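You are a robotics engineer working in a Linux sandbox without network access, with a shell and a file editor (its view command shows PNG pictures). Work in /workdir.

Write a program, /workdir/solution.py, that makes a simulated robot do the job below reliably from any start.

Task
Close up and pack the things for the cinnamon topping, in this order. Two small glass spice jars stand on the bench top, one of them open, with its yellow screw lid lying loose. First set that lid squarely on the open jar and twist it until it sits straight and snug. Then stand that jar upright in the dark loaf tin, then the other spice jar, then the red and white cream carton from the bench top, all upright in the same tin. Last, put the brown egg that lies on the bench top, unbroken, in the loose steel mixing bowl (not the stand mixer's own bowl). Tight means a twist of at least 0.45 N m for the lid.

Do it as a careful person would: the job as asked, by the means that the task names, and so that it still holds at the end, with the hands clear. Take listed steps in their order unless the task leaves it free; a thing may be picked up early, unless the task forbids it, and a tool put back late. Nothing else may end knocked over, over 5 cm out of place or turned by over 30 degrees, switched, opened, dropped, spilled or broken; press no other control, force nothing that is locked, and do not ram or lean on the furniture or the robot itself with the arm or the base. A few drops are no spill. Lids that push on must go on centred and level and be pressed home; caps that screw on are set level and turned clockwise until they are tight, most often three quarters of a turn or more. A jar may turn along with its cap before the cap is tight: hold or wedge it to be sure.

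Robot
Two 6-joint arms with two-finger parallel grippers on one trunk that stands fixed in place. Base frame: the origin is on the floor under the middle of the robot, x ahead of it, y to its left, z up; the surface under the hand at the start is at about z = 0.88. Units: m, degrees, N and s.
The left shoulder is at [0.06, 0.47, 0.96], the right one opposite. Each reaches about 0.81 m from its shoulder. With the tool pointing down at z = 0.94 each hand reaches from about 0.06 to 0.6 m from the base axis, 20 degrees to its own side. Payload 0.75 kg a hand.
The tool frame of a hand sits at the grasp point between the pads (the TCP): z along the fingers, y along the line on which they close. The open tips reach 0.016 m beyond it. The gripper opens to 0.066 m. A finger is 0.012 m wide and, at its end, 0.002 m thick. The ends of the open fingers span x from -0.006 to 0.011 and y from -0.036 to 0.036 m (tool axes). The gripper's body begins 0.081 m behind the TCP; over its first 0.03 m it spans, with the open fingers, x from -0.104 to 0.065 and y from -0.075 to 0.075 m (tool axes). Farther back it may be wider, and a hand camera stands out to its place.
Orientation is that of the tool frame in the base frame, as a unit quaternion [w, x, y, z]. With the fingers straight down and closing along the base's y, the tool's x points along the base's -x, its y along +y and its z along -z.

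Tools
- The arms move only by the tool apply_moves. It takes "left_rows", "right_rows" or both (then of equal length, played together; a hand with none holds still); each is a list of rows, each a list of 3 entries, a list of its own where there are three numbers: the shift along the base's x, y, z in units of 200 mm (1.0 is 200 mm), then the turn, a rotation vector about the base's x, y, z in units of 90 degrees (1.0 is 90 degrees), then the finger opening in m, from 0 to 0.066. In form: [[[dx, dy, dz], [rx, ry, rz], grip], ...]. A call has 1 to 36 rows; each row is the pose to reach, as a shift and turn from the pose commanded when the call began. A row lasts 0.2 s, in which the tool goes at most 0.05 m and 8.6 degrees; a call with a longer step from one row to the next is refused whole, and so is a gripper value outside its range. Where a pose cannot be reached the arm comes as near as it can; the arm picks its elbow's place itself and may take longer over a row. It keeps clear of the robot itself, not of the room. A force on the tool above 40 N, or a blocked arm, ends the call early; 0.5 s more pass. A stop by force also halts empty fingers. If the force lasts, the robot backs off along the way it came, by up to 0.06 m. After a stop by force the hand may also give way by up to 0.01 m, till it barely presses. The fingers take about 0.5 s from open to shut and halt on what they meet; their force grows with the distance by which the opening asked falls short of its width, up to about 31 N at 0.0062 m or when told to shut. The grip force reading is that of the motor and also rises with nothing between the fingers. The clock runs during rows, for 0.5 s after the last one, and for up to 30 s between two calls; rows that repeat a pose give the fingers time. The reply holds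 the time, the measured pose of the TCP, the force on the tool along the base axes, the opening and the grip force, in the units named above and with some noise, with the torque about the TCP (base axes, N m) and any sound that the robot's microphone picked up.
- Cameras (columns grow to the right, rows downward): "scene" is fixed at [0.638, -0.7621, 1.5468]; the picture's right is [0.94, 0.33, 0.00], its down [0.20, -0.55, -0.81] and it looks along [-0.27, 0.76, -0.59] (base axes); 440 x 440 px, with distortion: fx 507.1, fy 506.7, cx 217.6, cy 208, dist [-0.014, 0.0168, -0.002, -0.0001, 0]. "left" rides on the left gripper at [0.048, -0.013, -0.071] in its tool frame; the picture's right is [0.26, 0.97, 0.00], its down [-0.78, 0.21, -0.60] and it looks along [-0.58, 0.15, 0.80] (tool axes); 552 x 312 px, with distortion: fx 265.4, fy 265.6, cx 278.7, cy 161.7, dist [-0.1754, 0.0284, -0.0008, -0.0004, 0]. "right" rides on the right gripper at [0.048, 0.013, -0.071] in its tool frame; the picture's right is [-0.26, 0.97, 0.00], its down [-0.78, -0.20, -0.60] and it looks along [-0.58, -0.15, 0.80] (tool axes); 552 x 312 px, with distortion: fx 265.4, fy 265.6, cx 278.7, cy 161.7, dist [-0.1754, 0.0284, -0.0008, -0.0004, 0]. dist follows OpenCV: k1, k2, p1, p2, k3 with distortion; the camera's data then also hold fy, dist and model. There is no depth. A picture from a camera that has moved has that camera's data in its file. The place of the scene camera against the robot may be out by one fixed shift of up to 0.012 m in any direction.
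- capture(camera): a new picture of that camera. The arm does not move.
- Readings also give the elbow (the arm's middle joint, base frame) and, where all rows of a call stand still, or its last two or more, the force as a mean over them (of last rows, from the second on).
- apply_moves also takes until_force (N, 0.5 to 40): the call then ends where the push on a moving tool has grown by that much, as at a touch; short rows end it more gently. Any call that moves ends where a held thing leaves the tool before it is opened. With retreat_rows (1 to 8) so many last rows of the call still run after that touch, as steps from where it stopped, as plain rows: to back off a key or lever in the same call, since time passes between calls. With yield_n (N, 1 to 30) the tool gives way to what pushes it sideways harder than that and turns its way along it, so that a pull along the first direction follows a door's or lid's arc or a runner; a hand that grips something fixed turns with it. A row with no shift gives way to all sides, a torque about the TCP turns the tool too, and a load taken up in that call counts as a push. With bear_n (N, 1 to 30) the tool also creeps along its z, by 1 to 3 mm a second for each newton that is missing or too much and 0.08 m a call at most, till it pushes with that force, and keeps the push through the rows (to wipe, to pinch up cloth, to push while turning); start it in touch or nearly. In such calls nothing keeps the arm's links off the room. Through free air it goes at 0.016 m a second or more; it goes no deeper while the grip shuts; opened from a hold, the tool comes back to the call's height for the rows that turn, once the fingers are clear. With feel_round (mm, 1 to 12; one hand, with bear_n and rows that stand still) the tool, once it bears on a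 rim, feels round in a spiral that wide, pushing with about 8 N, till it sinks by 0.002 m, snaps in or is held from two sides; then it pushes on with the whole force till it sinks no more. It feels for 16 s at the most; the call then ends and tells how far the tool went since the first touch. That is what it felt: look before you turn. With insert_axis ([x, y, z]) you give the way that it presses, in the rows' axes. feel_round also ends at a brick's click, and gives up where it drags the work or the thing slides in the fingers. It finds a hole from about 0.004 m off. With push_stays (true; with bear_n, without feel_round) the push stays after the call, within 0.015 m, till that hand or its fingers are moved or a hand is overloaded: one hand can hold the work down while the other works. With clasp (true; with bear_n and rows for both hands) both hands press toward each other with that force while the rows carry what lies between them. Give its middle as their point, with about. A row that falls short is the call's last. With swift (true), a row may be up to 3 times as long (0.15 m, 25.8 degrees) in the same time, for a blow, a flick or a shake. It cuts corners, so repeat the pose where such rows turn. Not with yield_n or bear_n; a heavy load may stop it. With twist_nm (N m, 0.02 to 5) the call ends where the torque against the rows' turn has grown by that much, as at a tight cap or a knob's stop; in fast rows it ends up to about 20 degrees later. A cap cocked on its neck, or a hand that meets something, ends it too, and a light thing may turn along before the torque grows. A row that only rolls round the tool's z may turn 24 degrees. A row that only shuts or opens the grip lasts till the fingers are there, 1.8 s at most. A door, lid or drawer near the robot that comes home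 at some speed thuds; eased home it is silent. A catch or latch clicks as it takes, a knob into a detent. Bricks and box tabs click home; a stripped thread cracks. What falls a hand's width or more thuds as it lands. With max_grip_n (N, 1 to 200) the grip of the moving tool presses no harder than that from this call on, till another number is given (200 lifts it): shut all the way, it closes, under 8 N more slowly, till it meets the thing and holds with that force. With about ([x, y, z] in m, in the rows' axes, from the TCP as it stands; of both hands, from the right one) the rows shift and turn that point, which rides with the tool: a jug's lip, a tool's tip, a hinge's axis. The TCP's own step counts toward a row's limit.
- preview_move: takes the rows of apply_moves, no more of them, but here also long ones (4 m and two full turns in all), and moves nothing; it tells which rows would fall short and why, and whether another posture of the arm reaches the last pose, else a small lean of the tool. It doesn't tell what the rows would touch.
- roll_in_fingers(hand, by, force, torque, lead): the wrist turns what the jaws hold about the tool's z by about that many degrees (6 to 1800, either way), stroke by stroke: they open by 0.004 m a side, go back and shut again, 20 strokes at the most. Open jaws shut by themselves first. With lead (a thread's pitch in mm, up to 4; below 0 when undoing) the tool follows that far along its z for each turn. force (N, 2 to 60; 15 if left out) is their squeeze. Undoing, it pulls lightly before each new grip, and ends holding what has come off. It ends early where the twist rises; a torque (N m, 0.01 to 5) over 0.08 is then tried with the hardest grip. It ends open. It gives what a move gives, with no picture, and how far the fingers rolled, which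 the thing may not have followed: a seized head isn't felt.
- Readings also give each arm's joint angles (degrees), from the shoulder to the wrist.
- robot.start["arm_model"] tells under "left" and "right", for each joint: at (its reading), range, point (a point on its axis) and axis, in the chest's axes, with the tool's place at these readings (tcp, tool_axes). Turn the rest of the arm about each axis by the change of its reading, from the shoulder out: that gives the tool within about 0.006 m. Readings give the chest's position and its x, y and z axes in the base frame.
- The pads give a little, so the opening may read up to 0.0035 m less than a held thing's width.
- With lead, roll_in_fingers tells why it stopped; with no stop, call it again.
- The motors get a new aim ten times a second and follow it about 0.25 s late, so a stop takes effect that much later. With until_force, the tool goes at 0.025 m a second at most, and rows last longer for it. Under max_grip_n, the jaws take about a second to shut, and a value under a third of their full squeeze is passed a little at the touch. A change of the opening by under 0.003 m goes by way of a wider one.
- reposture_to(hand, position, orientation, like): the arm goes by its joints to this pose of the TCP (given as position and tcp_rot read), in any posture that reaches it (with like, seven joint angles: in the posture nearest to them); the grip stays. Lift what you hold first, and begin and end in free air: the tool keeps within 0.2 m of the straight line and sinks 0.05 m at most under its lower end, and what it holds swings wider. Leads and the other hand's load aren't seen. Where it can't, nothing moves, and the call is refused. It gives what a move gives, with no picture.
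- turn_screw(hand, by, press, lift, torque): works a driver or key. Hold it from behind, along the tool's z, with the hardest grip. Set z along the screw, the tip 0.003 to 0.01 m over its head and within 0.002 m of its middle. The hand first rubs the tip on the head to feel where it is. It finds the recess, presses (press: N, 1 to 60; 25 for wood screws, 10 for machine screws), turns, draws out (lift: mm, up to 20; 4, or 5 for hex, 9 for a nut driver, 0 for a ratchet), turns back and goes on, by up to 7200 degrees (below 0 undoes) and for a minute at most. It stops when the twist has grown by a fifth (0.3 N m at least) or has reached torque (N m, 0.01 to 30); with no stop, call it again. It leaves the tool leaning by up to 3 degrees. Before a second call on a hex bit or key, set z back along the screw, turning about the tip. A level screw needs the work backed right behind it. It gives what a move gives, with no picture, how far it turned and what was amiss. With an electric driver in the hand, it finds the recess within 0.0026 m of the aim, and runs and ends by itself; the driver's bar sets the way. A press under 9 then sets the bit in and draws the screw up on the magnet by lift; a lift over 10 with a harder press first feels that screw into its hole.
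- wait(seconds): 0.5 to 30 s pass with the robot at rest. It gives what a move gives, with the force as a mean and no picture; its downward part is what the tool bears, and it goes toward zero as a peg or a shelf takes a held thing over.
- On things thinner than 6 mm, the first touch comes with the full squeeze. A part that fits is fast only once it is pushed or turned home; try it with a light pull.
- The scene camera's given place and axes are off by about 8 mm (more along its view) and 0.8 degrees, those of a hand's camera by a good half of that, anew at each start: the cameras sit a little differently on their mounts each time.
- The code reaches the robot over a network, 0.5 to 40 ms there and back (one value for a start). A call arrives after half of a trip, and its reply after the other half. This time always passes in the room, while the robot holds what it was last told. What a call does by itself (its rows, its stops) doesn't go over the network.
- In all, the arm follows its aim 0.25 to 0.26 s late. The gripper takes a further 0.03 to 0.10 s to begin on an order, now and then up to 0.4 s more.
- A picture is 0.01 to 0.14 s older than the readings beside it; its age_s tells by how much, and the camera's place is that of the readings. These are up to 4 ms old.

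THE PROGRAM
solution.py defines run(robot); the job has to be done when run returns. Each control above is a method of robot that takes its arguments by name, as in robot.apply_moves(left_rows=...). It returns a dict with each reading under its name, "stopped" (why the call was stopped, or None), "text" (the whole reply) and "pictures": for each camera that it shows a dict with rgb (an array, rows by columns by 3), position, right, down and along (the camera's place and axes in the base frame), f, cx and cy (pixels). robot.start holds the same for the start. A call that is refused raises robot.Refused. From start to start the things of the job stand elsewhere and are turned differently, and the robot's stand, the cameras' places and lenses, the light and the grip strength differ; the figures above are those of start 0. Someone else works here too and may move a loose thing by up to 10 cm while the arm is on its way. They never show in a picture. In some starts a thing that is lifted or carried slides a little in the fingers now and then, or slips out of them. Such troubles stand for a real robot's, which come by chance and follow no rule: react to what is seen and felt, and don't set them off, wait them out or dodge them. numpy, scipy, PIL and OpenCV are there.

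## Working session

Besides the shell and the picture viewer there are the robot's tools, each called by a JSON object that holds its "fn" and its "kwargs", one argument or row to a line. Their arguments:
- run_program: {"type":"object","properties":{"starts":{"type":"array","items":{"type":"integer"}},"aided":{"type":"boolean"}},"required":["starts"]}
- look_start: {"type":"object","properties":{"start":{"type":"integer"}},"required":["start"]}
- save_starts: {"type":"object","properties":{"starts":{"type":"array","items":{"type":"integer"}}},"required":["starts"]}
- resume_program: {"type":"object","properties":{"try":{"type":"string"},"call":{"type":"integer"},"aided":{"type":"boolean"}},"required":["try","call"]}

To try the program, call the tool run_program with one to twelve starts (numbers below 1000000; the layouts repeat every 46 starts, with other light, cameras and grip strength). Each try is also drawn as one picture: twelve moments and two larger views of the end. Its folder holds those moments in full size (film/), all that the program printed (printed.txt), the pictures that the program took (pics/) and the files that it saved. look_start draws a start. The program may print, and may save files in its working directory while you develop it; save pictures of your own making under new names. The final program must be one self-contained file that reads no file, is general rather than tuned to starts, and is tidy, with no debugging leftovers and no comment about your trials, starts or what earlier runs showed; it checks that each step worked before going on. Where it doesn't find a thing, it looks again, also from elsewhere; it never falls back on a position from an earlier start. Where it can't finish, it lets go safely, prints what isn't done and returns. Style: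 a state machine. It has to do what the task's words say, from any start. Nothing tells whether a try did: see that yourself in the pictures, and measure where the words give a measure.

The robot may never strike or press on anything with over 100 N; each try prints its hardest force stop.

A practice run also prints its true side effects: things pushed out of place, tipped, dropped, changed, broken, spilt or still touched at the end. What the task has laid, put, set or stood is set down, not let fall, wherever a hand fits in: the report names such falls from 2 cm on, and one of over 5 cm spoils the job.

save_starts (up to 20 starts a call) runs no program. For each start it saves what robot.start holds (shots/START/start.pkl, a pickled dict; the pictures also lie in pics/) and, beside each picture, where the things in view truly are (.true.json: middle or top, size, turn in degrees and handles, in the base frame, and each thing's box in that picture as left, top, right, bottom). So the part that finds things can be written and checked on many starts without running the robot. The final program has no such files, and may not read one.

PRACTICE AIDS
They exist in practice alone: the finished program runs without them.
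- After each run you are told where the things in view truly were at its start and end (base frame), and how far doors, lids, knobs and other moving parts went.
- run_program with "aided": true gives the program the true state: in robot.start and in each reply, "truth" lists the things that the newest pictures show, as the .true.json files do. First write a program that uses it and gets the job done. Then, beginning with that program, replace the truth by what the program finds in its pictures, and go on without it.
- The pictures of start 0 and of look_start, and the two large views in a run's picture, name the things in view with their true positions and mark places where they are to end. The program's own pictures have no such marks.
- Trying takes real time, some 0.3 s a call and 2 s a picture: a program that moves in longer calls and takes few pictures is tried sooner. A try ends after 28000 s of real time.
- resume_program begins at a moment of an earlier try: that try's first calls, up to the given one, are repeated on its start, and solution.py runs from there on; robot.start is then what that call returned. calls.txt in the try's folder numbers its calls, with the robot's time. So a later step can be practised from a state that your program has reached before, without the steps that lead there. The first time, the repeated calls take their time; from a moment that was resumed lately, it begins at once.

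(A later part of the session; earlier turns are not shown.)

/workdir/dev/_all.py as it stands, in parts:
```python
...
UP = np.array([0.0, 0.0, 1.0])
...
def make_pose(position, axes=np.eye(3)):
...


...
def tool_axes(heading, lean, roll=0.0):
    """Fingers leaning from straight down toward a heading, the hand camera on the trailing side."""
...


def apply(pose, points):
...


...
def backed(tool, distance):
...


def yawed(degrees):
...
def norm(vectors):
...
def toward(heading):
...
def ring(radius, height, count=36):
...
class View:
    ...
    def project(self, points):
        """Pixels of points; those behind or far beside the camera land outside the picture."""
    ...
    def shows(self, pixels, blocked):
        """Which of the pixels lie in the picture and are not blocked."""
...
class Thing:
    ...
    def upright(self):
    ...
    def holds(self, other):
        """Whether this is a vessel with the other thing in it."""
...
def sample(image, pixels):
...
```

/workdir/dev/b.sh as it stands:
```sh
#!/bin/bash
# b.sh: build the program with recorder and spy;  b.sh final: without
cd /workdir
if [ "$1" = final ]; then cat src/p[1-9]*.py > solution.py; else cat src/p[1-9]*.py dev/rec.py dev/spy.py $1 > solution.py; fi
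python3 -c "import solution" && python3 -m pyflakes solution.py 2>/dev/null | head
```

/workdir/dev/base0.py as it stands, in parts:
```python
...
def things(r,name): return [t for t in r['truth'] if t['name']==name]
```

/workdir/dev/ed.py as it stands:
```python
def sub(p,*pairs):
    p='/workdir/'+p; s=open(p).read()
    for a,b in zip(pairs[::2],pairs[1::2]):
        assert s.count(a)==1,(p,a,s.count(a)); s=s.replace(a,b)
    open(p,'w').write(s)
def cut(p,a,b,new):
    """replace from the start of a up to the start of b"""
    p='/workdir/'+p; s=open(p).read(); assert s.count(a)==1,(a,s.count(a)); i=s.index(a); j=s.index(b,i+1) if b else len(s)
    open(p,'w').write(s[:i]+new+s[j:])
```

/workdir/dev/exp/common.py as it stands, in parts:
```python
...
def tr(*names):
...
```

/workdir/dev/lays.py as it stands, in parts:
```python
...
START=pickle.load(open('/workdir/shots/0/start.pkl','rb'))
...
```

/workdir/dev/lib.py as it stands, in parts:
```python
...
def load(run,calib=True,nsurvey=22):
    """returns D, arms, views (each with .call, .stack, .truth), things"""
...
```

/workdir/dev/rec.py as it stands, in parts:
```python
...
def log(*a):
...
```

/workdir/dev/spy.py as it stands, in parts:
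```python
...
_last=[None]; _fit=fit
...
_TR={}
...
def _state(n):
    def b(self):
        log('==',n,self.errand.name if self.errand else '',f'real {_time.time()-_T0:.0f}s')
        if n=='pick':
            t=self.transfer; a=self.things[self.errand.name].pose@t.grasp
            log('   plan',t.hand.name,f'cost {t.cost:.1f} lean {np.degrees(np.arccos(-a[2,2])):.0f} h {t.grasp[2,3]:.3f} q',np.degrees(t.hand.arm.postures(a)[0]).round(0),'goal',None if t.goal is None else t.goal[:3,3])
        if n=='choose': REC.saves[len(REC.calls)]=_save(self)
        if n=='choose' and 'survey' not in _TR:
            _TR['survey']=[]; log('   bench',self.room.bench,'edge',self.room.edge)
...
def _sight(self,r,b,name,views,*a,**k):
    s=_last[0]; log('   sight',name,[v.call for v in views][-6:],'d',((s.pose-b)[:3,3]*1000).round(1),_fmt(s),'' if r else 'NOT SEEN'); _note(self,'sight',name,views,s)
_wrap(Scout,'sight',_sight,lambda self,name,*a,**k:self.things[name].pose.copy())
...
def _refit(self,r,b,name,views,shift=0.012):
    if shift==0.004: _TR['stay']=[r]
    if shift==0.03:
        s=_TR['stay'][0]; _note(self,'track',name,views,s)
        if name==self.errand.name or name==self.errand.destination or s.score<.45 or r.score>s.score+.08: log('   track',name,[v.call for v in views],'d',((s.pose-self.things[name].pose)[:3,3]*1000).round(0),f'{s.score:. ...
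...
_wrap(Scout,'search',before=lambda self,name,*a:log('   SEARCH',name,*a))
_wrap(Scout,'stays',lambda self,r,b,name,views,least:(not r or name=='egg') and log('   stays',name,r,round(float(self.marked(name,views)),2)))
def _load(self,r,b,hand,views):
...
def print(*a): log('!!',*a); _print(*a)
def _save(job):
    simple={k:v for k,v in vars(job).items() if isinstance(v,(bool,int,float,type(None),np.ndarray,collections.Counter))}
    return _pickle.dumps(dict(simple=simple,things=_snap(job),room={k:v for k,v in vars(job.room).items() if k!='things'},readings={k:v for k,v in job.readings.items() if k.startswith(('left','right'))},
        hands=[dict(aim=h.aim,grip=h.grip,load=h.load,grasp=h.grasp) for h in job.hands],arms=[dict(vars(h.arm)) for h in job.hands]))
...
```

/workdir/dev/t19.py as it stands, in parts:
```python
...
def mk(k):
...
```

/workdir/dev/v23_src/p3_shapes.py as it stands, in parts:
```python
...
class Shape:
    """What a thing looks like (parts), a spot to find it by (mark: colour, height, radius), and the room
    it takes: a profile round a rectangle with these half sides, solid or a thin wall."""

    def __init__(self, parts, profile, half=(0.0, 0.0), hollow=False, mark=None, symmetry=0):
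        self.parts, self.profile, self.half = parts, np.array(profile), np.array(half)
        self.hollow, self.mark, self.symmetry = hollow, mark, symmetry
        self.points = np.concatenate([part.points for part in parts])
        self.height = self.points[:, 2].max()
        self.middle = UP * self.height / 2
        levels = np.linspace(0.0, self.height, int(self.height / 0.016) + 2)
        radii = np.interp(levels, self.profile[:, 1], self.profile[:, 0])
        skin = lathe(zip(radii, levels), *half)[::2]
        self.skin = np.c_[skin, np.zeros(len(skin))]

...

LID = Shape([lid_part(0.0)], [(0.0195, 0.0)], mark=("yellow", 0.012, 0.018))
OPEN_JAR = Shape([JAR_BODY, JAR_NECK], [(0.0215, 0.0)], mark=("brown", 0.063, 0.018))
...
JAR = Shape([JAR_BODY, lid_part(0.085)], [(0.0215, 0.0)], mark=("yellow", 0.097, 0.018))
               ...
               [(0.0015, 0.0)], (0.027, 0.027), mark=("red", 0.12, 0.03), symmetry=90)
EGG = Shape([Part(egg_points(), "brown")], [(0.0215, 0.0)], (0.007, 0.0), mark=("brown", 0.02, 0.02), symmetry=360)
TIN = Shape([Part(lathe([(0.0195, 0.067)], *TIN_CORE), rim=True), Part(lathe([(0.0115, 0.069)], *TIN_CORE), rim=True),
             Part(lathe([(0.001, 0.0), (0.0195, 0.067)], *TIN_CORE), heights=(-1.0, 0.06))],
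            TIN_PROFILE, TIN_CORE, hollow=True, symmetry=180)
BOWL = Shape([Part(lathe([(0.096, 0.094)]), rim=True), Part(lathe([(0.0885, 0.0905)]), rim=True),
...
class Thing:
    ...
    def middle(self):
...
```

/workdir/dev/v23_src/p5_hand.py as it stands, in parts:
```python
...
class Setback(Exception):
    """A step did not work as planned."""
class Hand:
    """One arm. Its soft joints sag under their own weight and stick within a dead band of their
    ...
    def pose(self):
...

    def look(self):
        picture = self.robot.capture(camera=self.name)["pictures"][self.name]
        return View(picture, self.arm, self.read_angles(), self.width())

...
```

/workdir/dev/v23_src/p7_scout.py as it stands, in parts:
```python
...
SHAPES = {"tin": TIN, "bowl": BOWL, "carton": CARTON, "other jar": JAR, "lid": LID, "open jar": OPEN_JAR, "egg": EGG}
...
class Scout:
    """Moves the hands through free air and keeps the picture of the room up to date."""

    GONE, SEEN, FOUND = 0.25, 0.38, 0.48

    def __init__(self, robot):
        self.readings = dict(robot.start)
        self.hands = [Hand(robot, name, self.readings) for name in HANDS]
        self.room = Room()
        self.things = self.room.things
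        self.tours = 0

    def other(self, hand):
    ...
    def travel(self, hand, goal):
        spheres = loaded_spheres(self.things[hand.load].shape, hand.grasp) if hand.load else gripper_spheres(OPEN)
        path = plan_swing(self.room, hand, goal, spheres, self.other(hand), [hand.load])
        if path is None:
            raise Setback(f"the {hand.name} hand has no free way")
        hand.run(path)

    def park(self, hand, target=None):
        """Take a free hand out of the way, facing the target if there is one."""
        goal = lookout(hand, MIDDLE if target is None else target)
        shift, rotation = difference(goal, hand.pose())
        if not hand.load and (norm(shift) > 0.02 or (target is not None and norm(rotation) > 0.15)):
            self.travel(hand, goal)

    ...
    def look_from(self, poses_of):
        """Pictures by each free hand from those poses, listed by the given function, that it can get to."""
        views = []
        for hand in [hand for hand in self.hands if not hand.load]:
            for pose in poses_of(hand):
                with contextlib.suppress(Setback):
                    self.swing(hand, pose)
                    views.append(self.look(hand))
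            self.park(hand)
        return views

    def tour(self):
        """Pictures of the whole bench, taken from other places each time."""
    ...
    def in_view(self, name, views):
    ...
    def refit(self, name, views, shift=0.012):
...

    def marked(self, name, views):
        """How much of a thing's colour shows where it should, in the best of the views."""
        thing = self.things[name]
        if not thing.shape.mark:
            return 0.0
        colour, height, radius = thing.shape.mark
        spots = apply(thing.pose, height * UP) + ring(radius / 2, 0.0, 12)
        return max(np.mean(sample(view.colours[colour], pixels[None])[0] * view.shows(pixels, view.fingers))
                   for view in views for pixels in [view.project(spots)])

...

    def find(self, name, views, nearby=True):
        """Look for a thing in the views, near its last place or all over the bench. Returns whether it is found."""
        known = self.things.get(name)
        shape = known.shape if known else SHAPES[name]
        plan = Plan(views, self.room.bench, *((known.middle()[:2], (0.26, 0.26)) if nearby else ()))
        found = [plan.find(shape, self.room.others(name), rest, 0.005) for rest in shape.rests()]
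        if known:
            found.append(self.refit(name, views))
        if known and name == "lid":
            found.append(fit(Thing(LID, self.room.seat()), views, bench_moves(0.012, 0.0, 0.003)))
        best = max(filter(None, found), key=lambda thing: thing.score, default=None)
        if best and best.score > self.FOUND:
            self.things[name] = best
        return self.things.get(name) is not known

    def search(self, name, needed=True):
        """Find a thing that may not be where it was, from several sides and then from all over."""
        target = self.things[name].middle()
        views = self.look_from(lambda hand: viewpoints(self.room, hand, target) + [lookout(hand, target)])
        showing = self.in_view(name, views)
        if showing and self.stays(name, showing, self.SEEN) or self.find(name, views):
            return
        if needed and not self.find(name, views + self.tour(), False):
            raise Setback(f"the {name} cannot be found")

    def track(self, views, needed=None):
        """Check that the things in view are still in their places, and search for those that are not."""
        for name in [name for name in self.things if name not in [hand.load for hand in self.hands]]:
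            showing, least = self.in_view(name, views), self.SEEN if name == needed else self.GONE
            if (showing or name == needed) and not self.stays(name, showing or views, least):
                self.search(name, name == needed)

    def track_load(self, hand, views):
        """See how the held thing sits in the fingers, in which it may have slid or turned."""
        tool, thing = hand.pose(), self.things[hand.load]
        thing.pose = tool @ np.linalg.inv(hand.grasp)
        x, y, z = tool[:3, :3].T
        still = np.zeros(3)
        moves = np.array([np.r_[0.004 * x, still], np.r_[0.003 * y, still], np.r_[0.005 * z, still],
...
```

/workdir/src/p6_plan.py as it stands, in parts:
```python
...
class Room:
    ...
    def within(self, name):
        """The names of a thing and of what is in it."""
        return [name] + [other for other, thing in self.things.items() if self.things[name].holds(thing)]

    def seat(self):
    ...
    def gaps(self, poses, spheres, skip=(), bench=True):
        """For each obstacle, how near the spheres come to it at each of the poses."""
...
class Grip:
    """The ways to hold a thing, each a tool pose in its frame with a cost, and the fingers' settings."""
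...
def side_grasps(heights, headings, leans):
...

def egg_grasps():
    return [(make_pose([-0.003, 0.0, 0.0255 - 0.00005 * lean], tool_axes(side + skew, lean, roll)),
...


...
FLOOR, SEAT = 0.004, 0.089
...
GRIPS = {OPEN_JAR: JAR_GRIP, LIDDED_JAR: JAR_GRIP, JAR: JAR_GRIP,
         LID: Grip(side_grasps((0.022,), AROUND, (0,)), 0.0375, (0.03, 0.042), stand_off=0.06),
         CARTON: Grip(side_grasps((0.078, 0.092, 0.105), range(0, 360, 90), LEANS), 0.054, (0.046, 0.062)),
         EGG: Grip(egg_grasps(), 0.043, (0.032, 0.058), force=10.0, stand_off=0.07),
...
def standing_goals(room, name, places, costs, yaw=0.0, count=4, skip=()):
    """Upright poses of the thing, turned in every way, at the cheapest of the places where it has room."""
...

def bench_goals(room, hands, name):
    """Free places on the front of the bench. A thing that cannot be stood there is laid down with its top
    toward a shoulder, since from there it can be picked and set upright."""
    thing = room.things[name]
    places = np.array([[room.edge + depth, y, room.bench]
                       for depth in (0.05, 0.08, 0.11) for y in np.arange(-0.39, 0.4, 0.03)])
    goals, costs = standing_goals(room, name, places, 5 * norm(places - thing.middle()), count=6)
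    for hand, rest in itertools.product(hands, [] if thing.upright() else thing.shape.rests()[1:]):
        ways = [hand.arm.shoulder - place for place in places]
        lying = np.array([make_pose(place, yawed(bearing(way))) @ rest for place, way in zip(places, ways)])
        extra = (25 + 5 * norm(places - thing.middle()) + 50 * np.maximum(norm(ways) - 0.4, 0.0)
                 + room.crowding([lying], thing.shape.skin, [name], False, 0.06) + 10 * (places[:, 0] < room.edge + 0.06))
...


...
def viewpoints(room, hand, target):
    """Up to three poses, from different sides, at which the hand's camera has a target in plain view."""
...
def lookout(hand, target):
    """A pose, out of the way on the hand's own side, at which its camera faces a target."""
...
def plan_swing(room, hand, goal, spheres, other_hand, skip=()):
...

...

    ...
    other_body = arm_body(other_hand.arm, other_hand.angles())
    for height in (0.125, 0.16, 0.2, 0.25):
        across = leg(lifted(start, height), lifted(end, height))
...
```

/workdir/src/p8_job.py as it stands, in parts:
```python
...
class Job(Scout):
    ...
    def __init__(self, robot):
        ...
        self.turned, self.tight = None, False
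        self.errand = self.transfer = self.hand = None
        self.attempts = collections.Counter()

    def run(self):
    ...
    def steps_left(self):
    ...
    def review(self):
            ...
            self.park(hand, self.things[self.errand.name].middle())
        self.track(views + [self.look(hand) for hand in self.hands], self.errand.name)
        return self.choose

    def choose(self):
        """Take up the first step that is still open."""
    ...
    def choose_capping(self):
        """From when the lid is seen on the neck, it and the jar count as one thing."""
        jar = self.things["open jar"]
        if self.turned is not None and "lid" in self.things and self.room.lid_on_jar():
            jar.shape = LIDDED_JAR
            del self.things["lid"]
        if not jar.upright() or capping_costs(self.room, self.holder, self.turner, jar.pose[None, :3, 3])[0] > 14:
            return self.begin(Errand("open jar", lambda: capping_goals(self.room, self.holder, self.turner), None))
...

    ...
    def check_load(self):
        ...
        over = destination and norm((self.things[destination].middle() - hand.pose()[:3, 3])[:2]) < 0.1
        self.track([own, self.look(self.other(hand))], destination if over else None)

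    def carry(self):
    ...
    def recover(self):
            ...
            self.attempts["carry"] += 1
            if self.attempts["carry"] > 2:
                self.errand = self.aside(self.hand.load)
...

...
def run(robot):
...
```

```bash
cd /workdir && python3 - <<'E'
import sys; sys.path.insert(0,'dev')
from ed import *
sub('src/p3_shapes.py',
'''    """What a thing looks like (parts), a spot to find it by (mark: colour, height, radius), and the room
    it takes: a profile round a rectangle with these half sides, solid or a thin wall."""

    def __init__(self, parts, profile, half=(0.0, 0.0), hollow=False, mark=None, symmetry=0):
''','''    """What a thing looks like (parts), a spot to find it by (mark: colour, height, radius), the score that
    its outline may get by chance, and the room it takes: a profile round a rectangle with these half
    sides, solid or a thin wall."""

    def __init__(self, parts, profile, half=(0.0, 0.0), hollow=False, mark=None, symmetry=0, chance=0.41):
''',
'self.hollow, self.mark, self.symmetry = hollow, mark, symmetry','self.hollow, self.mark, self.symmetry, self.chance = hollow, mark, symmetry, chance',
'mark=("yellow", 0.012, 0.018))','mark=("yellow", 0.012, 0.018), chance=0.28)',
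'''(0.007, 0.0), mark=("brown", 0.02, 0.02), symmetry=360)''','''(0.007, 0.0), mark=("brown", 0.02, 0.02),
            symmetry=360, chance=0.28)''',
'hollow=True, symmetry=180)','hollow=True, symmetry=180, chance=0.53)')
cut('src/p7_scout.py','    def marked(','    def find(','''    def marked(self, name, views, aside=0.0):
        """How much more of a thing's colour shows where it should than round about."""
        thing = self.things[name]
        if not thing.shape.mark:
            return 0.0
        colour, height, radius = thing.shape.mark

        def share(view, size):
            pixels = view.project(apply(thing.pose, height * UP) + aside + ring(size * radius, 0.0, 12))
            shown = view.shows(pixels, view.fingers)
            return sample(view.colours[colour], pixels[None])[0] @ shown / max(shown.sum(), 4)

        return np.median([share(view, 0.5) - share(view, 2.4) for view in views])

    def confirms(self, name, views, seen, lenient=True):
        """Whether a fit near a thing's place shows it there. Each needless search for it lowers the bar."""
        least = seen.shape.chance - 0.06 * lenient * self.false_alarms[name]
        return (seen.score + 0.3 * self.marked(name, views) > least
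                and seen.score > self.refit(name, views, 0.03).score - 0.15)

    def sight(self, name, views):
        """Measure anew where a thing is, near its last place. Returns whether it is seen there."""
        seen = self.refit(name, views)
        there = self.confirms(name, views, seen)
        if there and seen.score > self.SEEN:
            self.things[name] = seen
        return there

    def stays(self, name, views, lenient=True):
        """Whether the views show a thing in its place. What lies in the bowl may have rolled a little."""
        if name in self.room.within("bowl")[1:]:
            if max(self.marked(name, views, aside) for aside in [0.0, *ring(0.02, 0.0, 8)]) > 0.4:
                return True
        return self.confirms(name, views, self.refit(name, views, 0.007), lenient)

''')
cut('src/p7_scout.py','    def search(','    def track_load(','''    def search(self, name, needed=True):
        """Find a thing that may not be where it was, from several sides and then from all over."""
        target = self.things[name].middle()
        views = self.look_from(lambda hand: viewpoints(self.room, hand, target) + [lookout(hand, target)])
        showing = self.in_view(name, views)
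        if showing and self.stays(name, showing, lenient=False):
            self.sight(name, showing)
        elif not self.find(name, views) and needed and not self.find(name, views + self.tour(), False):
            raise Setback(f"the {name} cannot be found")
        self.false_alarms[name] += norm(self.things[name].middle() - target) < 0.012

    def track(self, views, needed=None):
        """Check that the things in view are still in their places, and search for those that are not."""
        for name in [name for name in self.things if name not in [hand.load for hand in self.hands]]:
            showing = self.in_view(name, views)
            if (showing or name == needed) and not self.stays(name, showing or views):
                self.search(name, name == needed)

''')
sub('src/p7_scout.py','GONE, SEEN, FOUND = 0.25, 0.38, 0.48','SEEN, FOUND = 0.38, 0.48',
'        self.tours = 0\n','        self.tours, self.false_alarms = 0, collections.Counter()\n',
'''        hand.run(path)
''','''        hand.run(path)
        if hand.load:
            self.things[hand.load].pose = hand.pose() @ np.linalg.inv(hand.grasp)
''',
'if not hand.load and (norm(shift)','if hand.free() and (norm(shift)',
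'for hand in [hand for hand in self.hands if not hand.load]:','for hand in filter(Hand.free, self.hands):')
sub('src/p5_hand.py','''    def look(self):
''','''    def free(self):
        """Whether the hand may be turned about at will."""
        return self.load in (None, "egg")

    def look(self):
''')
sub('src/p6_plan.py','for height in (0.125, 0.16, 0.2, 0.25):','for height in (0.15, 0.2, 0.25):',
'''LEANS), 0.054, (0.046, 0.062)),''','''LEANS), 0.054, (0.046, 0.062),
                      stand_off=0.1),''')
sub('src/p8_job.py','        self.errand = self.transfer = self.hand = None\n','        self.hand, self.errand, self.transfer = self.turner, None, None\n',
'''        self.track(views + [self.look(hand) for hand in self.hands], self.errand.name)
''','''        views += [self.look(hand) for hand in self.hands]
        showing = self.in_view(self.errand.name, views)
        if showing:
            self.sight(self.errand.name, showing)
        self.track(views, self.errand.name)
''',
'''        self.track([own, self.look(self.other(hand))], destination if over else None)
''','''        jar = self.things["open jar"]
        self.track([own, self.look(self.other(hand))], destination if over else None)
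        if destination == "open jar" and self.things["open jar"] is not jar:
            raise Setback("the jar has to be measured again")
''',
'if self.attempts["carry"] > 2:','if self.attempts["carry"] > 2 or self.hand.load == "lid":')
sub('dev/spy.py',"if shift==0.004: _TR['stay']=[r]\n    if shift==0.03:","if shift==0.007: _TR['stay']=[r]\n    if shift==0.012: _TR['stay']=[]; _TR['sight']=[r]\n    if shift==0.03 and _TR['stay']:",
"lambda self,r,b,name,views,least:(not r or name=='egg') and log('   stays',name,r,round(float(self.marked(name,views)),2)))",
"lambda self,r,b,name,views,**k:(not r or k) and log('   stays',name,r,[v.call for v in views],f\"{_TR['stay'][0].score:.2f}\" if _TR.get('stay') else '','mark',round(float(self.marked(name,views)),2)))",
"s=_last[0]; log('   sight'","s=_TR['sight'][0]; log('   sight'","if isinstance(v,(bool,int,float,type(None),np.ndarray,collections.Counter))}","if isinstance(v,(bool,int,float,type(None),np.ndarray,collections.Counter)) and k!='hand'}")
E
dev/b.sh; cd dev; cat > t33.py <<'E'
"""planner after a thing has been moved by up to 10 cm"""
from t19 import *
B=pickle.load(open('bowls.pkl','rb')); rng=np.random.default_rng(int(sys.argv[2])); GAP=float(sys.argv[3]) if sys.argv[3:] else .015
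class FJ: start=START; Refused=KeyError
def displace(room,name):
    th=room.things[name]; names=room.within(name)
    for _ in range(200):
        d=rng.uniform(.05,.1)*toward(rng.uniform(0,360)); p=make_pose(th.pose[:3,3]+d,yawed(rng.uniform(-20,20))@th.pose[:3,:3])
        if apply(p,th.shape.points)[:,0].min()>room.edge+.005 and p[0,3]<max(th.pose[0,3]+.03,room.edge+.24) and room.gaps(p,th.shape.skin,names,False).min()>GAP: break
    else: return None
    M=p@np.linalg.inv(th.pose)
    for n in names: room.things[n].pose=M@room.things[n].pose
    return p[:2,3]
def simulate(k,moved,when):
    J=Job(FJ); room=mk(k); J.room,J.things=room,room.things
    if k in B: room.things['bowl'].pose[:2,3]=B[k][:2]
    J.give_up=None; tr=[]; done=None
    for i in range(25):
        try:
            if done is None and when==0: done=displace(room,moved)
            st=J.choose()
            if done is None and st and (J.errand.name==moved or J.errand.destination==moved): done=displace(room,moved); when=9; st=J.choose()
        except Setback as e: tr.append('SETBACK '+str(e)); return False,tr,done
        if st is None: return not J.steps_left(),tr,done
        if st==J.hold_jar: J.tight=True; room.things['open jar'].shape=JAR; continue
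        n,t=J.errand.name,J.transfer; tr.append(f"{n[:5]}{'' if J.errand.destination else '*'} {t.hand.name[0]}{t.cost:.0f}")
        if t.goal is None: room.things[n].pose=make_pose(room.things['bowl'].pose[:3,3]+FLOOR*UP); continue
        M=t.goal@np.linalg.inv(room.things[n].pose)
        for m in room.within(n): room.things[m].pose=M@room.things[m].pose
        if J.errand.destination=='open jar': J.turned=0.
    return False,tr,done
if __name__=='__main__':
  for i in range(int(sys.argv[1])):
    k=int(rng.choice(list(B))); moved=list(SHAPES)[i%7]; t0=time.time(); ok,tr,done=simulate(k,moved,int(rng.integers(2)))
    worst=max([int(''.join(c for c in x.split()[-1] if c.isdigit()) or 0) for x in tr],default=0)
    print('ok' if ok else 'FAIL',k,moved,done,*(tr if not ok or worst>25 or len(tr)>8 else []),flush=True)
E
(timeout 550 python3 t33.py 28 1 > /tmp/a1.txt 2>&1 & timeout 550 python3 t33.py 28 2 > /tmp/a2.txt 2>&1; wait); cat /tmp/a1.txt /tmp/a2.txt | awk '{ if (NF>7 || $1!="ok") print; else n++ } END {print n" plain ok"}'
```

```text
FAIL 13 tin [0.43 0.08] open * r6 lid r6 open  r9 carto l15 bowl* r10 egg r2 bowl* r5 SETBACK there is no way to move the bowl
FAIL 12 carton [0.53 0.38] open * r6 lid r6 open  r9 other l7 carto l9 bowl* r15 egg r5 bowl* r7 SETBACK there is no way to move the bowl
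FAIL 28 other jar [0.38 0.09] open * r13 lid r8 open  r9 other l11 carto l10 bowl* r6 egg r4 bowl* r3 SETBACK there is no way to move the bowl
FAIL 13 lid [0.35 0.01] open * r4 lid* l11 lid* l10 lid* l10 lid* l10 lid* l10 lid* l10 lid* l10 lid* l10
FAIL 4 open jar [ 0.46 -0.16] open * r7 lid r5 open  r7 other l6 carto l7 bowl* r6 egg r3 bowl* r2 SETBACK there is no way to move the bowl
FAIL 20 carton [0.45 0.25] open * r6 lid r5 open  r7 other l7 carto l6 bowl* r7 egg r1 bowl* r3 SETBACK there is no way to move the bowl
FAIL 13 other jar [0.38 0.04] open * r6 lid r6 open  r9 other l7 carto l8 bowl* r10 egg r2 bowl* r5 SETBACK there is no way to move the bowl
FAIL 13 open jar [ 0.45 -0.25] open * r7 lid r6 open  r9 other l7 carto l8 bowl* r10 egg r2 bowl* r5 SETBACK there is no way to move the bowl
FAIL 28 egg [ 0.53 -0.39] open * r13 lid r8 open  r9 other l11 carto l10 bowl* r8 egg r3 bowl* r3 SETBACK there is no way to move the bowl
FAIL 16 tin [0.5  0.04] open * r4 lid r7 open  r11 other l14 carto* l2 carto* l1 carto* l1 carto* l1 carto* l1 carto* l1 carto* l1 carto* l1
FAIL 17 carton [0.47 0.27] open * r7 lid r7 open  r10 other l9 carto l9 bowl* r11 egg r4 bowl* r3 SETBACK there is no way to move the bowl
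FAIL 15 other jar [0.33 0.25] open * r5 lid r7 open  l8 other l8 carto l7 bowl* r14 egg r7 bowl* r6 SETBACK there is no way to move the bowl
FAIL 20 open jar [ 0.37 -0.19] open * r6 lid r5 open  r7 other l7 carto l7 bowl* r7 egg r1 bowl* r3 SETBACK there is no way to move the bowl
FAIL 7 egg [ 0.35 -0.26] open * r9 lid r6 open  r6 other l9 carto l8 bowl* r9 egg r1 bowl* r5 SETBACK there is no way to move the bowl
FAIL 12 tin [ 0.51 -0.04] open * r6 lid r6 open  r8 other* l1 other* l1 other* l1 other* l1 other* l1 other* l1 other* l1 other* l1
FAIL 18 bowl [ 0.67 -0.29] open * r10 lid r8 open  r7 other l9 carto l9 egg r8 bowl* r4 SETBACK there is no way to move the bowl
FAIL 15 carton [0.38 0.41] open * r5 lid r7 open  l8 other l6 carto l8 bowl* r14 egg r7 bowl* r6 SETBACK there is no way to move the bowl
FAIL 28 other jar [0.38 0.09] open * r13 lid r8 open  r9 other l11 carto l10 bowl* r6 egg r4 bowl* r3 SETBACK there is no way to move the bowl
FAIL 28 lid [ 0.44 -0.17] open * r8 lid r7 open  r9 other l11 carto l10 bowl* r6 egg r4 bowl* r3 SETBACK there is no way to move the bowl
FAIL 4 bowl [ 0.64 -0.28] open * r6 lid r5 open  r7 other l6 carto l7 egg r9 bowl* r2 bowl* r34 egg r5 SETBACK there is no way to move the bowl
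FAIL 27 other jar [0.38 0.01] open * r8 lid r8 open  r10 other l8 carto l9 bowl* r11 egg r2 bowl* r7 SETBACK there is no way to move the bowl
ok 1 lid [ 0.28 -0.19] open * r5 lid r6 open  r6 other l7 carto l7 bowl* r4 egg r1 bowl* r2 bowl* r3 bowl* r2 bowl* r3 bowl* r2 bowl* r3 bowl* r2
FAIL 13 open jar [ 0.46 -0.21] open * r7 lid r6 open  r9 other l7 carto l8 bowl* r10 egg r2 bowl* r5 SETBACK there is no way to move the bowl
FAIL 13 egg [ 0.42 -0.31] open * r6 lid r6 open  r9 other l7 carto l8 bowl* r10 egg r3 bowl* r5 SETBACK there is no way to move the bowl
FAIL 20 tin [0.35 0.09] open * r6 lid r5 open  r7 other l5 carto l7 bowl* r7 egg r1 bowl* r3 SETBACK there is no way to move the bowl
FAIL 11 bowl [ 0.67 -0.21] lid r7 open  r7 other l10 carto l9 bowl* r9 egg r10 bowl* r4 SETBACK there is no way to move the bowl
FAIL 17 carton [0.52 0.29] open * r7 lid r7 open  r10 other l8 carto l9 bowl* r11 egg r4 bowl* r3 SETBACK there is no way to move the bowl
FAIL 10 open jar [ 0.51 -0.19] open * r8 lid r7 open  l11 other l7 carto l8 bowl* r8 egg r1 bowl* r4 SETBACK there is no way to move the bowl
FAIL 19 lid [ 0.32 -0.03] open * r5 lid r8 open  r6 other l7 carto l7 bowl* r8 egg r1 bowl* r5 SETBACK there is no way to move the bowl
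FAIL 28 open jar [ 0.5  -0.19] open * r12 lid r8 open  r9 other l11 carto l10 bowl* r6 egg r4 bowl* r3 SETBACK there is no way to move the bowl
FAIL 27 tin [0.52 0.  ] open * r8 lid r8 open  r6 other l13 carto l16 bowl* r12 egg r5 bowl* r7 SETBACK there is no way to move the bowl
FAIL 2 bowl [ 0.63 -0.1 ] open * r4 lid r6 open  l8 other l6 carto l6 bowl* r11 egg r3 bowl* r7 SETBACK there is no way to move the bowl
FAIL 29 other jar [0.28 0.3 ] open * r8 lid r7 open  r6 other l8 carto l8 bowl* r6 egg r1 bowl* r3 bowl* r105 SETBACK there is no way to move the bowl
ok 1 lid [ 0.35 -0.15] open * r6 lid r6 open  r6 other l7 carto l7 bowl* r4 egg r1 bowl* r2 bowl* r3 bowl* r2 bowl* r3 bowl* r2 bowl* r3 bowl* r2
FAIL 12 open jar [ 0.47 -0.23] open * r7 lid r6 open  r9 other l7 carto l8 bowl* r15 egg r5 bowl* r7 SETBACK there is no way to move the bowl
FAIL 4 egg [ 0.45 -0.35] open * r6 lid r5 open  r7 other l6 carto l7 bowl* r5 egg r2 bowl* r2 SETBACK there is no way to move the bowl
20 plain ok
```

```bash
cd /workdir && python3 - <<'E'
import sys; sys.path.insert(0,'dev')
from ed import *
sub('src/p6_plan.py','''        return [name] + [other for other, thing in self.things.items() if self.things[name].holds(thing)]
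''','''        vessel = self.things[name]
        return [name] + [other for other, thing in self.things.items() if other != name and vessel.holds(thing)]
''')
cut('src/p6_plan.py','def bench_goals(','    for hand, rest in','''def bench_goals(room, hands, name):
    """Free places on the front of the bench, a step toward the side from which the thing is best handled. What
    cannot be stood there is laid down with its top toward a shoulder, since it can then be set upright."""
    thing = room.things[name]
    places = np.array([[room.edge + depth, y, room.bench]
                       for depth in (0.05, 0.08, 0.11) for y in np.arange(-0.39, 0.4, 0.03)])
    side = 0.2 if name in ("other jar", "carton") else -0.2
    away = 5 * norm(places - thing.middle() - [0.0, np.clip(side - thing.middle()[1], -0.05, 0.05), 0.0])
    goals, costs = standing_goals(room, name, places, away, count=6)
''')
sub('src/p6_plan.py','25 + 5 * norm(places - thing.middle()) + 50','25 + away + 50')
E
dev/b.sh; cd dev; (timeout 570 python3 t33.py 56 1 > /tmp/a1.txt 2>&1 & timeout 570 python3 t33.py 56 2 > /tmp/a2.txt 2>&1; wait); cat /tmp/a1.txt /tmp/a2.txt | awk '{ if (NF>7 || $1!="ok") print; else n++ } END {print n" plain ok"}'
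```

```text
FAIL 13 lid [0.35 0.01] open * r4 lid* l11 lid* l10 lid* l10 lid* l10 lid* l10 lid* l10 lid* l10 lid* l10
FAIL 16 lid [0.34 0.03] open * r4 lid* l9 lid* l9 lid* l9 lid* l9 lid* l9 lid* l9 lid* l9 lid* l9
ok 2 open jar [ 0.32 -0.1 ]
ok 13 open jar [ 0.49 -0.2 ]
FAIL 25 lid [0.4  0.06] open * r4 SETBACK there is no way to move the lid
107 plain ok
```

```bash
cd /workdir && python3 - <<'E'
import sys; sys.path.insert(0,'dev')
from ed import *
sub('src/p6_plan.py','def egg_grasps():','''def lid_grasps():
    return [(backed(make_pose(0.013 * UP, tool_axes(heading, lean)), 0.009), 0.8 * lean)
            for heading in AROUND for lean in (0, 20, 35)]


def egg_grasps():''','Grip(side_grasps((0.022,), AROUND, (0,)), 0.0375','Grip(lid_grasps(), 0.0375')
sub('dev/t33.py',"room.gaps(p,th.shape.skin,names,False).min()>GAP: break","GAP<room.gaps(p,th.shape.skin,names,False).min()<HI: break","class FJ","HI=float(sys.argv[4]) if sys.argv[4:] else 9\nclass FJ")
E
dev/b.sh; cd dev; (timeout 570 python3 t33.py 56 1 .015 > /tmp/a1.txt 2>&1 & timeout 570 python3 t33.py 56 3 .006 .025 > /tmp/a2.txt 2>&1; wait); for f in /tmp/a1.txt /tmp/a2.txt; do cat $f | awk '{ if (NF>8 || $1!="ok") print; else n++ } END {print n" plain ok"}'; done; grep -c None /tmp/a2.txt
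```

```text
ok 13 lid [0.35 0.01] open * r4 lid l40 open  r8 other l7 carto l8 bowl* r10 egg r2 bowl* r4
55 plain ok
ok 16 open jar [ 0.37 -0.07] open * r4 open * r4 lid r7 open  l8 other l6 carto l8 bowl* r9 egg r4 bowl* r2
ok 16 lid [0.41 0.02] open * r4 lid l40 open  l8 other l6 carto l8 bowl* r9 egg r4 bowl* r2
ok 16 open jar [ 0.42 -0.1 ] open * r4 open * r4 lid r7 open  l8 other l6 carto l8 bowl* r9 egg r4 bowl* r2
FAIL 27 tin [ 0.57 -0.03] open * r12 lid r8 open  r8 other l18 carto l21 SETBACK there is no way to move the bowl
52 plain ok
3
```

```bash
cd /workdir && sed -i 's/np.arccos(-a\[2,2\])/np.arccos(np.clip(-a[2,2],-1,1))/' dev/spy.py && dev/b.sh dev/inj1.py
```

```text
(no output)
```

{"fn": "run_program", "kwargs": {
  "starts": [22,24,25,26,27,28],
  "aided": true
}}

```text
start 22: the program ran to its end; ended at 733 s after 381 calls; force stops 0; side effects: none; picture: runs/025_start22/film.png
truly, at the start (base frame, m): spice jar middle [0.336, -0.136, 0.93], turned -113.0 degrees; spice jar middle [0.373, 0.314, 0.93], turned 95.0 degrees; single cream carton middle [0.497, 0.236, 0.946], turned -78.0 degrees; egg middle [0.454, -0.359, 0.899], turned -40.0 degrees; lid middle [0.373, 0.314, 0.974], turned 95.0 degrees; lid middle [0.36, -0.07, 0.889], turned -90.0 degrees; lid middle [0.497, 0.236, 1.011], turned -78.0 degrees; loaf tin middle [0.49, 0.05, 0.915], turned -90.0 degrees
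truly, at the end (base frame, m): spice jar middle [0.495, -0.024, 0.934], turned -129.0 degrees; spice jar middle [0.49, 0.039, 0.934], turned 80.0 degrees; single cream carton middle [0.489, 0.113, 0.95], turned -90.0 degrees; lid middle [0.489, 0.113, 1.015], turned -90.0 degrees; lid middle [0.49, 0.039, 0.978], turned 80.0 degrees
truly, parts that move: top steel cabinet drawer slides from 0 (shut) to 475 (open) mm: 0 at the start, 0 to 0 on the way, 0 at the end; second steel cabinet drawer slides from 0 (shut) to 475 (open) mm: 0 at the start, 0 to 0 on the way, 0 at the end; stand mixer beater turns from 0 (shut) to 180 (open) degrees: 0 at the start, 0 to 0 on the way, 0 at the end; stand mixer head turns from 0 (shut) to 50 (open) degrees: -0 at the start, -0 to -0 on the way, -0 at the end; dry goods cupboard door turns from 0 (shut) to 108 (open) degrees: 0 at the start, 0 to 0 on the way, 0 at the end; dial turns from 0 (shut) to 355 (open) degrees: 0 at the start, 0 to 0 on the way, 0 at the end
Setback in carry: the jar has to be measured again
Setback in set_down: the lid does not go down on the neck
The job is done.

start 24: the program ran to its end; ended at 1195 s after 635 calls; force stops 0; side effects: none; picture: runs/025_start24/film.png
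truly, at the start (base frame, m): spice jar middle [0.345, -0.228, 0.93], turned -38.0 degrees; tin top [0.44, 0.0, 0.884], turned -90.0 degrees; spice jar middle [0.28, 0.081, 0.93], turned 126.0 degrees; single cream carton middle [0.381, 0.256, 0.946], turned -167.0 degrees; egg middle [0.438, -0.415, 0.899], turned -97.0 degrees; lid middle [0.381, 0.256, 1.011], turned -167.0 degrees; lid middle [0.31, -0.12, 0.889], turned -90.0 degrees; loaf tin middle [0.44, 0.0, 0.915], turned -90.0 degrees; lid middle [0.28, 0.081, 0.974], turned 126.0 degrees; steel mixing bowl middle [0.653, -0.241, 0.927], turned 103.0 degrees; stand mixer beater middle [0.7, 0.49, 1.011], turned to 0.0 degrees (shut 0.0, open 180.0); mixer bowl middle [0.7, 0.472, 0.996], turned -90.0 degrees; microwave power dial middle [0.646, 0.741, 1.074], turned to 180.0 degrees (shut 0.0, open 180.0)
truly, at the end (base frame, m): spice jar middle [0.443, -0.069, 0.934], turned -49.0 degrees; tin top [0.44, 0.0, 0.884], turned -90.0 degrees; spice jar middle [0.441, -0.006, 0.934], turned 126.0 degrees; single cream carton middle [0.443, 0.065, 0.95], turned -179.0 degrees; egg middle [0.641, -0.246, 0.903], turned -65.0 degrees; lid middle [0.443, 0.065, 1.015], turned -179.0 degrees; lid middle [0.443, -0.069, 0.979], turned -14.0 degrees
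truly, parts that move: stand mixer beater turns from 0 (shut) to 180 (open) degrees: 0 at the start, 0 to 0 on the way, 0 at the end; microwave power dial turns from 0 (shut) to 180 (open) degrees: 180 at the start, 180 to 180 on the way, 180 at the end; top steel cabinet drawer slides from 0 (shut) to 475 (open) mm: 0 at the start, 0 to 0 on the way, 0 at the end; second steel cabinet drawer slides from 0 (shut) to 475 (open) mm: 0 at the start, 0 to 0 on the way, 0 at the end; dry goods cupboard door turns from 0 (shut) to 108 (open) degrees: 0 at the start, 0 to 0 on the way, 0 at the end
Setback in carry: the jar has to be measured again
Setback in set_down: the lid does not go down on the neck
Setback in carry_egg: the bowl cannot be found
Setback in carry_egg: the bowl cannot be found
Setback in carry_egg: the bowl cannot be found
Setback in carry: the egg does not come to rest over its place
The job is done.

start 25: the program ran to its end; ended at 737 s after 400 calls; force stops 1, the hardest at 44 N; side effects: none; picture: runs/025_start25/film.png
truly, at the start (base frame, m): spice jar middle [0.362, -0.108, 0.93], turned -106.0 degrees; tin top [0.49, 0.1, 0.884], turned -90.0 degrees; spice jar middle [0.383, 0.251, 0.93], turned 1.0 degrees; single cream carton middle [0.357, 0.437, 0.946], turned 66.0 degrees; egg middle [0.44, -0.196, 0.899], turned 127.0 degrees; lid middle [0.383, 0.251, 0.974], turned 1.0 degrees; lid middle [0.36, -0.02, 0.889], turned -90.0 degrees; loaf tin middle [0.49, 0.1, 0.915], turned -90.0 degrees; lid middle [0.357, 0.437, 1.011], turned 66.0 degrees; steel mixing bowl middle [0.588, -0.176, 0.927], turned 168.0 degrees
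truly, at the end (base frame, m): spice jar middle [0.344, -0.065, 0.93], turned -118.0 degrees; tin top [0.49, 0.1, 0.884], turned -90.0 degrees; spice jar middle [0.383, 0.251, 0.93], turned 1.0 degrees; single cream carton middle [0.357, 0.437, 0.946], turned 66.0 degrees; egg middle [0.44, -0.196, 0.899], turned 127.0 degrees; lid middle [0.357, 0.437, 1.011], turned 66.0 degrees; lid middle [0.383, 0.251, 0.974], turned 1.0 degrees; lid middle [0.344, -0.065, 0.977], turned -103.0 degrees; baking tray middle [0.434, -0.653, 0.893], turned -82.0 degrees; stiff baking liner middle [0.434, -0.653, 0.882], turned -82.0 degrees; loaf tin middle [0.49, 0.1, 0.915], turned -90.0 degrees
truly, parts that move: top steel cabinet drawer slides from 0 (shut) to 475 (open) mm: 0 at the start, 0 to 0 on the way, 0 at the end; second steel cabinet drawer slides from 0 (shut) to 475 (open) mm: 0 at the start, 0 to 0 on the way, 0 at the end
Setback in carry: the jar has to be measured again
Setback in carry: there is no way to bring the lid to its place
Setback in carry: there is no way to bring the lid to its place
Setback in carry: there is no way to bring the lid to its place
Setback in carry: there is no way to bring the lid to its place
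Setback in carry: there is no way to bring the lid to its place
Setback in set_down: the lid does not go down on the neck
Setback in carry: there is no way to bring the lid to its place
Setback in carry: there is no way to bring the lid to its place
Setback in carry: there is no way to bring the lid to its place
Setback in carry: there is no way to bring the lid to its place
Setback in carry: there is no way to bring the lid to its place
Setback in carry: the open jar cannot be found
Setback in set_down: the right arm was stopped: stopped in row 8 (right hand): the force on the tool passed its limit at 44 N (the readings are from after the stop); the commanded pose is now the measured one
Setback in carry: there is no way to bring the lid to its place
Setback in carry: there is no way to bring the lid to its place
Setback in carry: there is no way to bring the lid to its place
Setback in carry: there is no way to bring the lid to its place
Setback in review: the lid cannot be found
Setback in carry: the open jar cannot be found
Setback in carry: there is no way to bring the lid to its place
Not done: screw the lid on tight; stand the open jar in the tin; stand the other jar in the tin; stand the carton in the tin; put the egg in the bowl

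start 26: the program ran to its end; ended at 2784 s after 1392 calls; force stops 0; side effects: egg broken; bowl was pushed out of place; bowl is still touched; bowl was dropped, not set down; egg was dropped, not set down; egg was let fall 6116 cm into its place; picture: runs/025_start26/film.png
truly, at the start (base frame, m): spice jar middle [0.481, -0.205, 0.93], turned -152.0 degrees; tin top [0.49, 0.05, 0.884], turned -90.0 degrees; spice jar middle [0.368, 0.077, 0.93], turned -111.0 degrees; single cream carton middle [0.511, 0.335, 0.946], turned 169.0 degrees; egg middle [0.455, -0.314, 0.9], turned -160.0 degrees; lid middle [0.511, 0.335, 1.011], turned 169.0 degrees; lid middle [0.36, -0.07, 0.889], turned -90.0 degrees; lid middle [0.368, 0.077, 0.974], turned -111.0 degrees; loaf tin middle [0.49, 0.05, 0.915], turned -90.0 degrees
truly, at the end (base frame, m): spice jar middle [0.495, -0.013, 0.934], turned -158.0 degrees; tin top [0.49, 0.05, 0.884], turned -90.0 degrees; spice jar middle [0.491, 0.043, 0.934], turned -111.0 degrees; single cream carton middle [0.493, 0.117, 0.95], turned 89.0 degrees; bowl top [0.244, 0.021, 0.829], turned -41.0 degrees; lid middle [0.493, 0.117, 1.015], turned 89.0 degrees; lid middle [0.491, 0.043, 0.978], turned -111.0 degrees
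truly, parts that move: top steel cabinet drawer slides from 0 (shut) to 475 (open) mm: 0 at the start, 0 to 0 on the way, 0 at the end; second steel cabinet drawer slides from 0 (shut) to 475 (open) mm: 0 at the start, 0 to 0 on the way, 0 at the end; stand mixer beater turns from 0 (shut) to 180 (open) degrees: 0 at the start, 0 to 0 on the way, 0 at the end; stand mixer head turns from 0 (shut) to 50 (open) degrees: -0 at the start, -0 to -0 on the way, -0 at the end; stand mixer speed dial turns from 0 (shut) to 120 (open) degrees: 0 at the start, 0 to 0 on the way, 0 at the end
Setback in carry: the jar has to be measured again
Setback in carry: there is no way to bring the other jar to its place
Setback in carry_egg: the bowl cannot be found
Setback in carry_egg: the bowl cannot be found
Setback in review: the egg cannot be found
Setback in review: the egg cannot be found
Setback in review: the egg cannot be found
Setback in review: the egg cannot be found
Setback in review: the egg cannot be found
Setback in review: the egg cannot be found
Setback in review: the egg cannot be found
Setback in review: the egg cannot be found
Setback in review: the egg cannot be found
Setback in review: the egg cannot be found
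Setback in review: the egg cannot be found
Setback in review: the egg cannot be found
Setback in review: the egg cannot be found
Setback in review: the egg cannot be found
Setback in review: the egg cannot be found
Setback in review: the egg cannot be found
Setback in review: the egg cannot be found
The job is done.

start 27: the program ran to its end; ended at 2464 s after 1216 calls; force stops 0; side effects: none; picture: runs/025_start27/film.png
truly, at the start (base frame, m): spice jar middle [0.537, -0.158, 0.93], turned -108.0 degrees; tin top [0.54, 0.05, 0.884], turned -90.0 degrees; spice jar middle [0.425, 0.1, 0.93], turned -156.0 degrees; single cream carton middle [0.469, 0.25, 0.946], turned -17.0 degrees; egg middle [0.502, -0.39, 0.899], turned -57.0 degrees; bowl top [0.712, -0.123, 0.884], turned -89.0 degrees; lid middle [0.425, 0.1, 0.974], turned -156.0 degrees; lid middle [0.469, 0.25, 1.011], turned -17.0 degrees; lid middle [0.41, -0.07, 0.889], turned -90.0 degrees; loaf tin middle [0.54, 0.05, 0.915], turned -90.0 degrees
truly, at the end (base frame, m): spice jar middle [0.388, -0.15, 0.93], turned -93.0 degrees; tin top [0.54, 0.05, 0.884], turned -90.0 degrees; spice jar middle [0.425, 0.1, 0.93], turned -156.0 degrees; single cream carton middle [0.469, 0.25, 0.946], turned -17.0 degrees; egg middle [0.502, -0.39, 0.899], turned -57.0 degrees; bowl top [0.712, -0.123, 0.884], turned -89.0 degrees; lid middle [0.469, 0.25, 1.011], turned -17.0 degrees; lid middle [0.411, -0.211, 0.889], turned -60.0 degrees; lid middle [0.425, 0.1, 0.974], turned -156.0 degrees
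truly, parts that move: top steel cabinet drawer slides from 0 (shut) to 475 (open) mm: 0 at the start, 0 to 0 on the way, 0 at the end; second steel cabinet drawer slides from 0 (shut) to 475 (open) mm: 0 at the start, 0 to 0 on the way, 0 at the end
Setback in review: the lid cannot be found
Setback in review: the lid cannot be found
Setback in review: the lid cannot be found
Setback in review: the lid cannot be found
Setback in review: the lid cannot be found
Setback in review: the lid cannot be found
Setback in review: the lid cannot be found
Setback in review: the lid cannot be found
Setback in review: the lid cannot be found
Setback in review: the lid cannot be found
Setback in review: the lid cannot be found
Setback in review: the lid cannot be found
Setback in review: the lid cannot be found
Setback in review: the lid cannot be found
Setback in review: the lid cannot be found
Setback in review: the lid cannot be found
Setback in review: the lid cannot be found
Setback in review: the lid cannot be found
Setback in review: the lid cannot be found
Setback in review: the lid cannot be found
Setback in review: the lid cannot be found
Not done: screw the lid on tight; stand the open jar in the tin; stand the other jar in the tin; stand the carton in the tin; put the egg in the bowl

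start 28: the program ran to its end; ended at 850 s after 420 calls; force stops 0; side effects: none; picture: runs/025_start28/film.png
truly, at the start (base frame, m): spice jar middle [0.551, -0.223, 0.93], turned -38.0 degrees; tin top [0.54, 0.0, 0.884], turned -90.0 degrees; spice jar middle [0.383, 0.149, 0.93], turned -56.0 degrees; single cream carton middle [0.41, 0.254, 0.946], turned -83.0 degrees; egg middle [0.472, -0.349, 0.9], turned -129.0 degrees; bowl top [0.721, -0.33, 0.884], turned 12.0 degrees; lid middle [0.41, 0.254, 1.011], turned -83.0 degrees; lid middle [0.41, -0.12, 0.889], turned -90.0 degrees; lid middle [0.383, 0.149, 0.974], turned -56.0 degrees; loaf tin middle [0.54, 0.0, 0.915], turned -90.0 degrees
truly, at the end (base frame, m): spice jar middle [0.544, -0.073, 0.934], turned -42.0 degrees; tin top [0.54, 0.0, 0.884], turned -90.0 degrees; spice jar middle [0.556, -0.006, 0.934], turned -73.0 degrees; single cream carton middle [0.544, 0.07, 0.95], turned -91.0 degrees; egg middle [0.728, -0.345, 0.903], turned 103.0 degrees; bowl top [0.723, -0.326, 0.884], turned 20.0 degrees; lid middle [0.544, 0.07, 1.015], turned -91.0 degrees
truly, parts that move: top steel cabinet drawer slides from 0 (shut) to 475 (open) mm: 0 at the start, 0 to 0 on the way, 0 at the end; second steel cabinet drawer slides from 0 (shut) to 475 (open) mm: 0 at the start, 0 to 0 on the way, 0 at the end; stand mixer beater turns from 0 (shut) to 180 (open) degrees: 0 at the start, 0 to 0 on the way, 0 at the end
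Setback in carry: the jar has to be measured again
The job is done.
```

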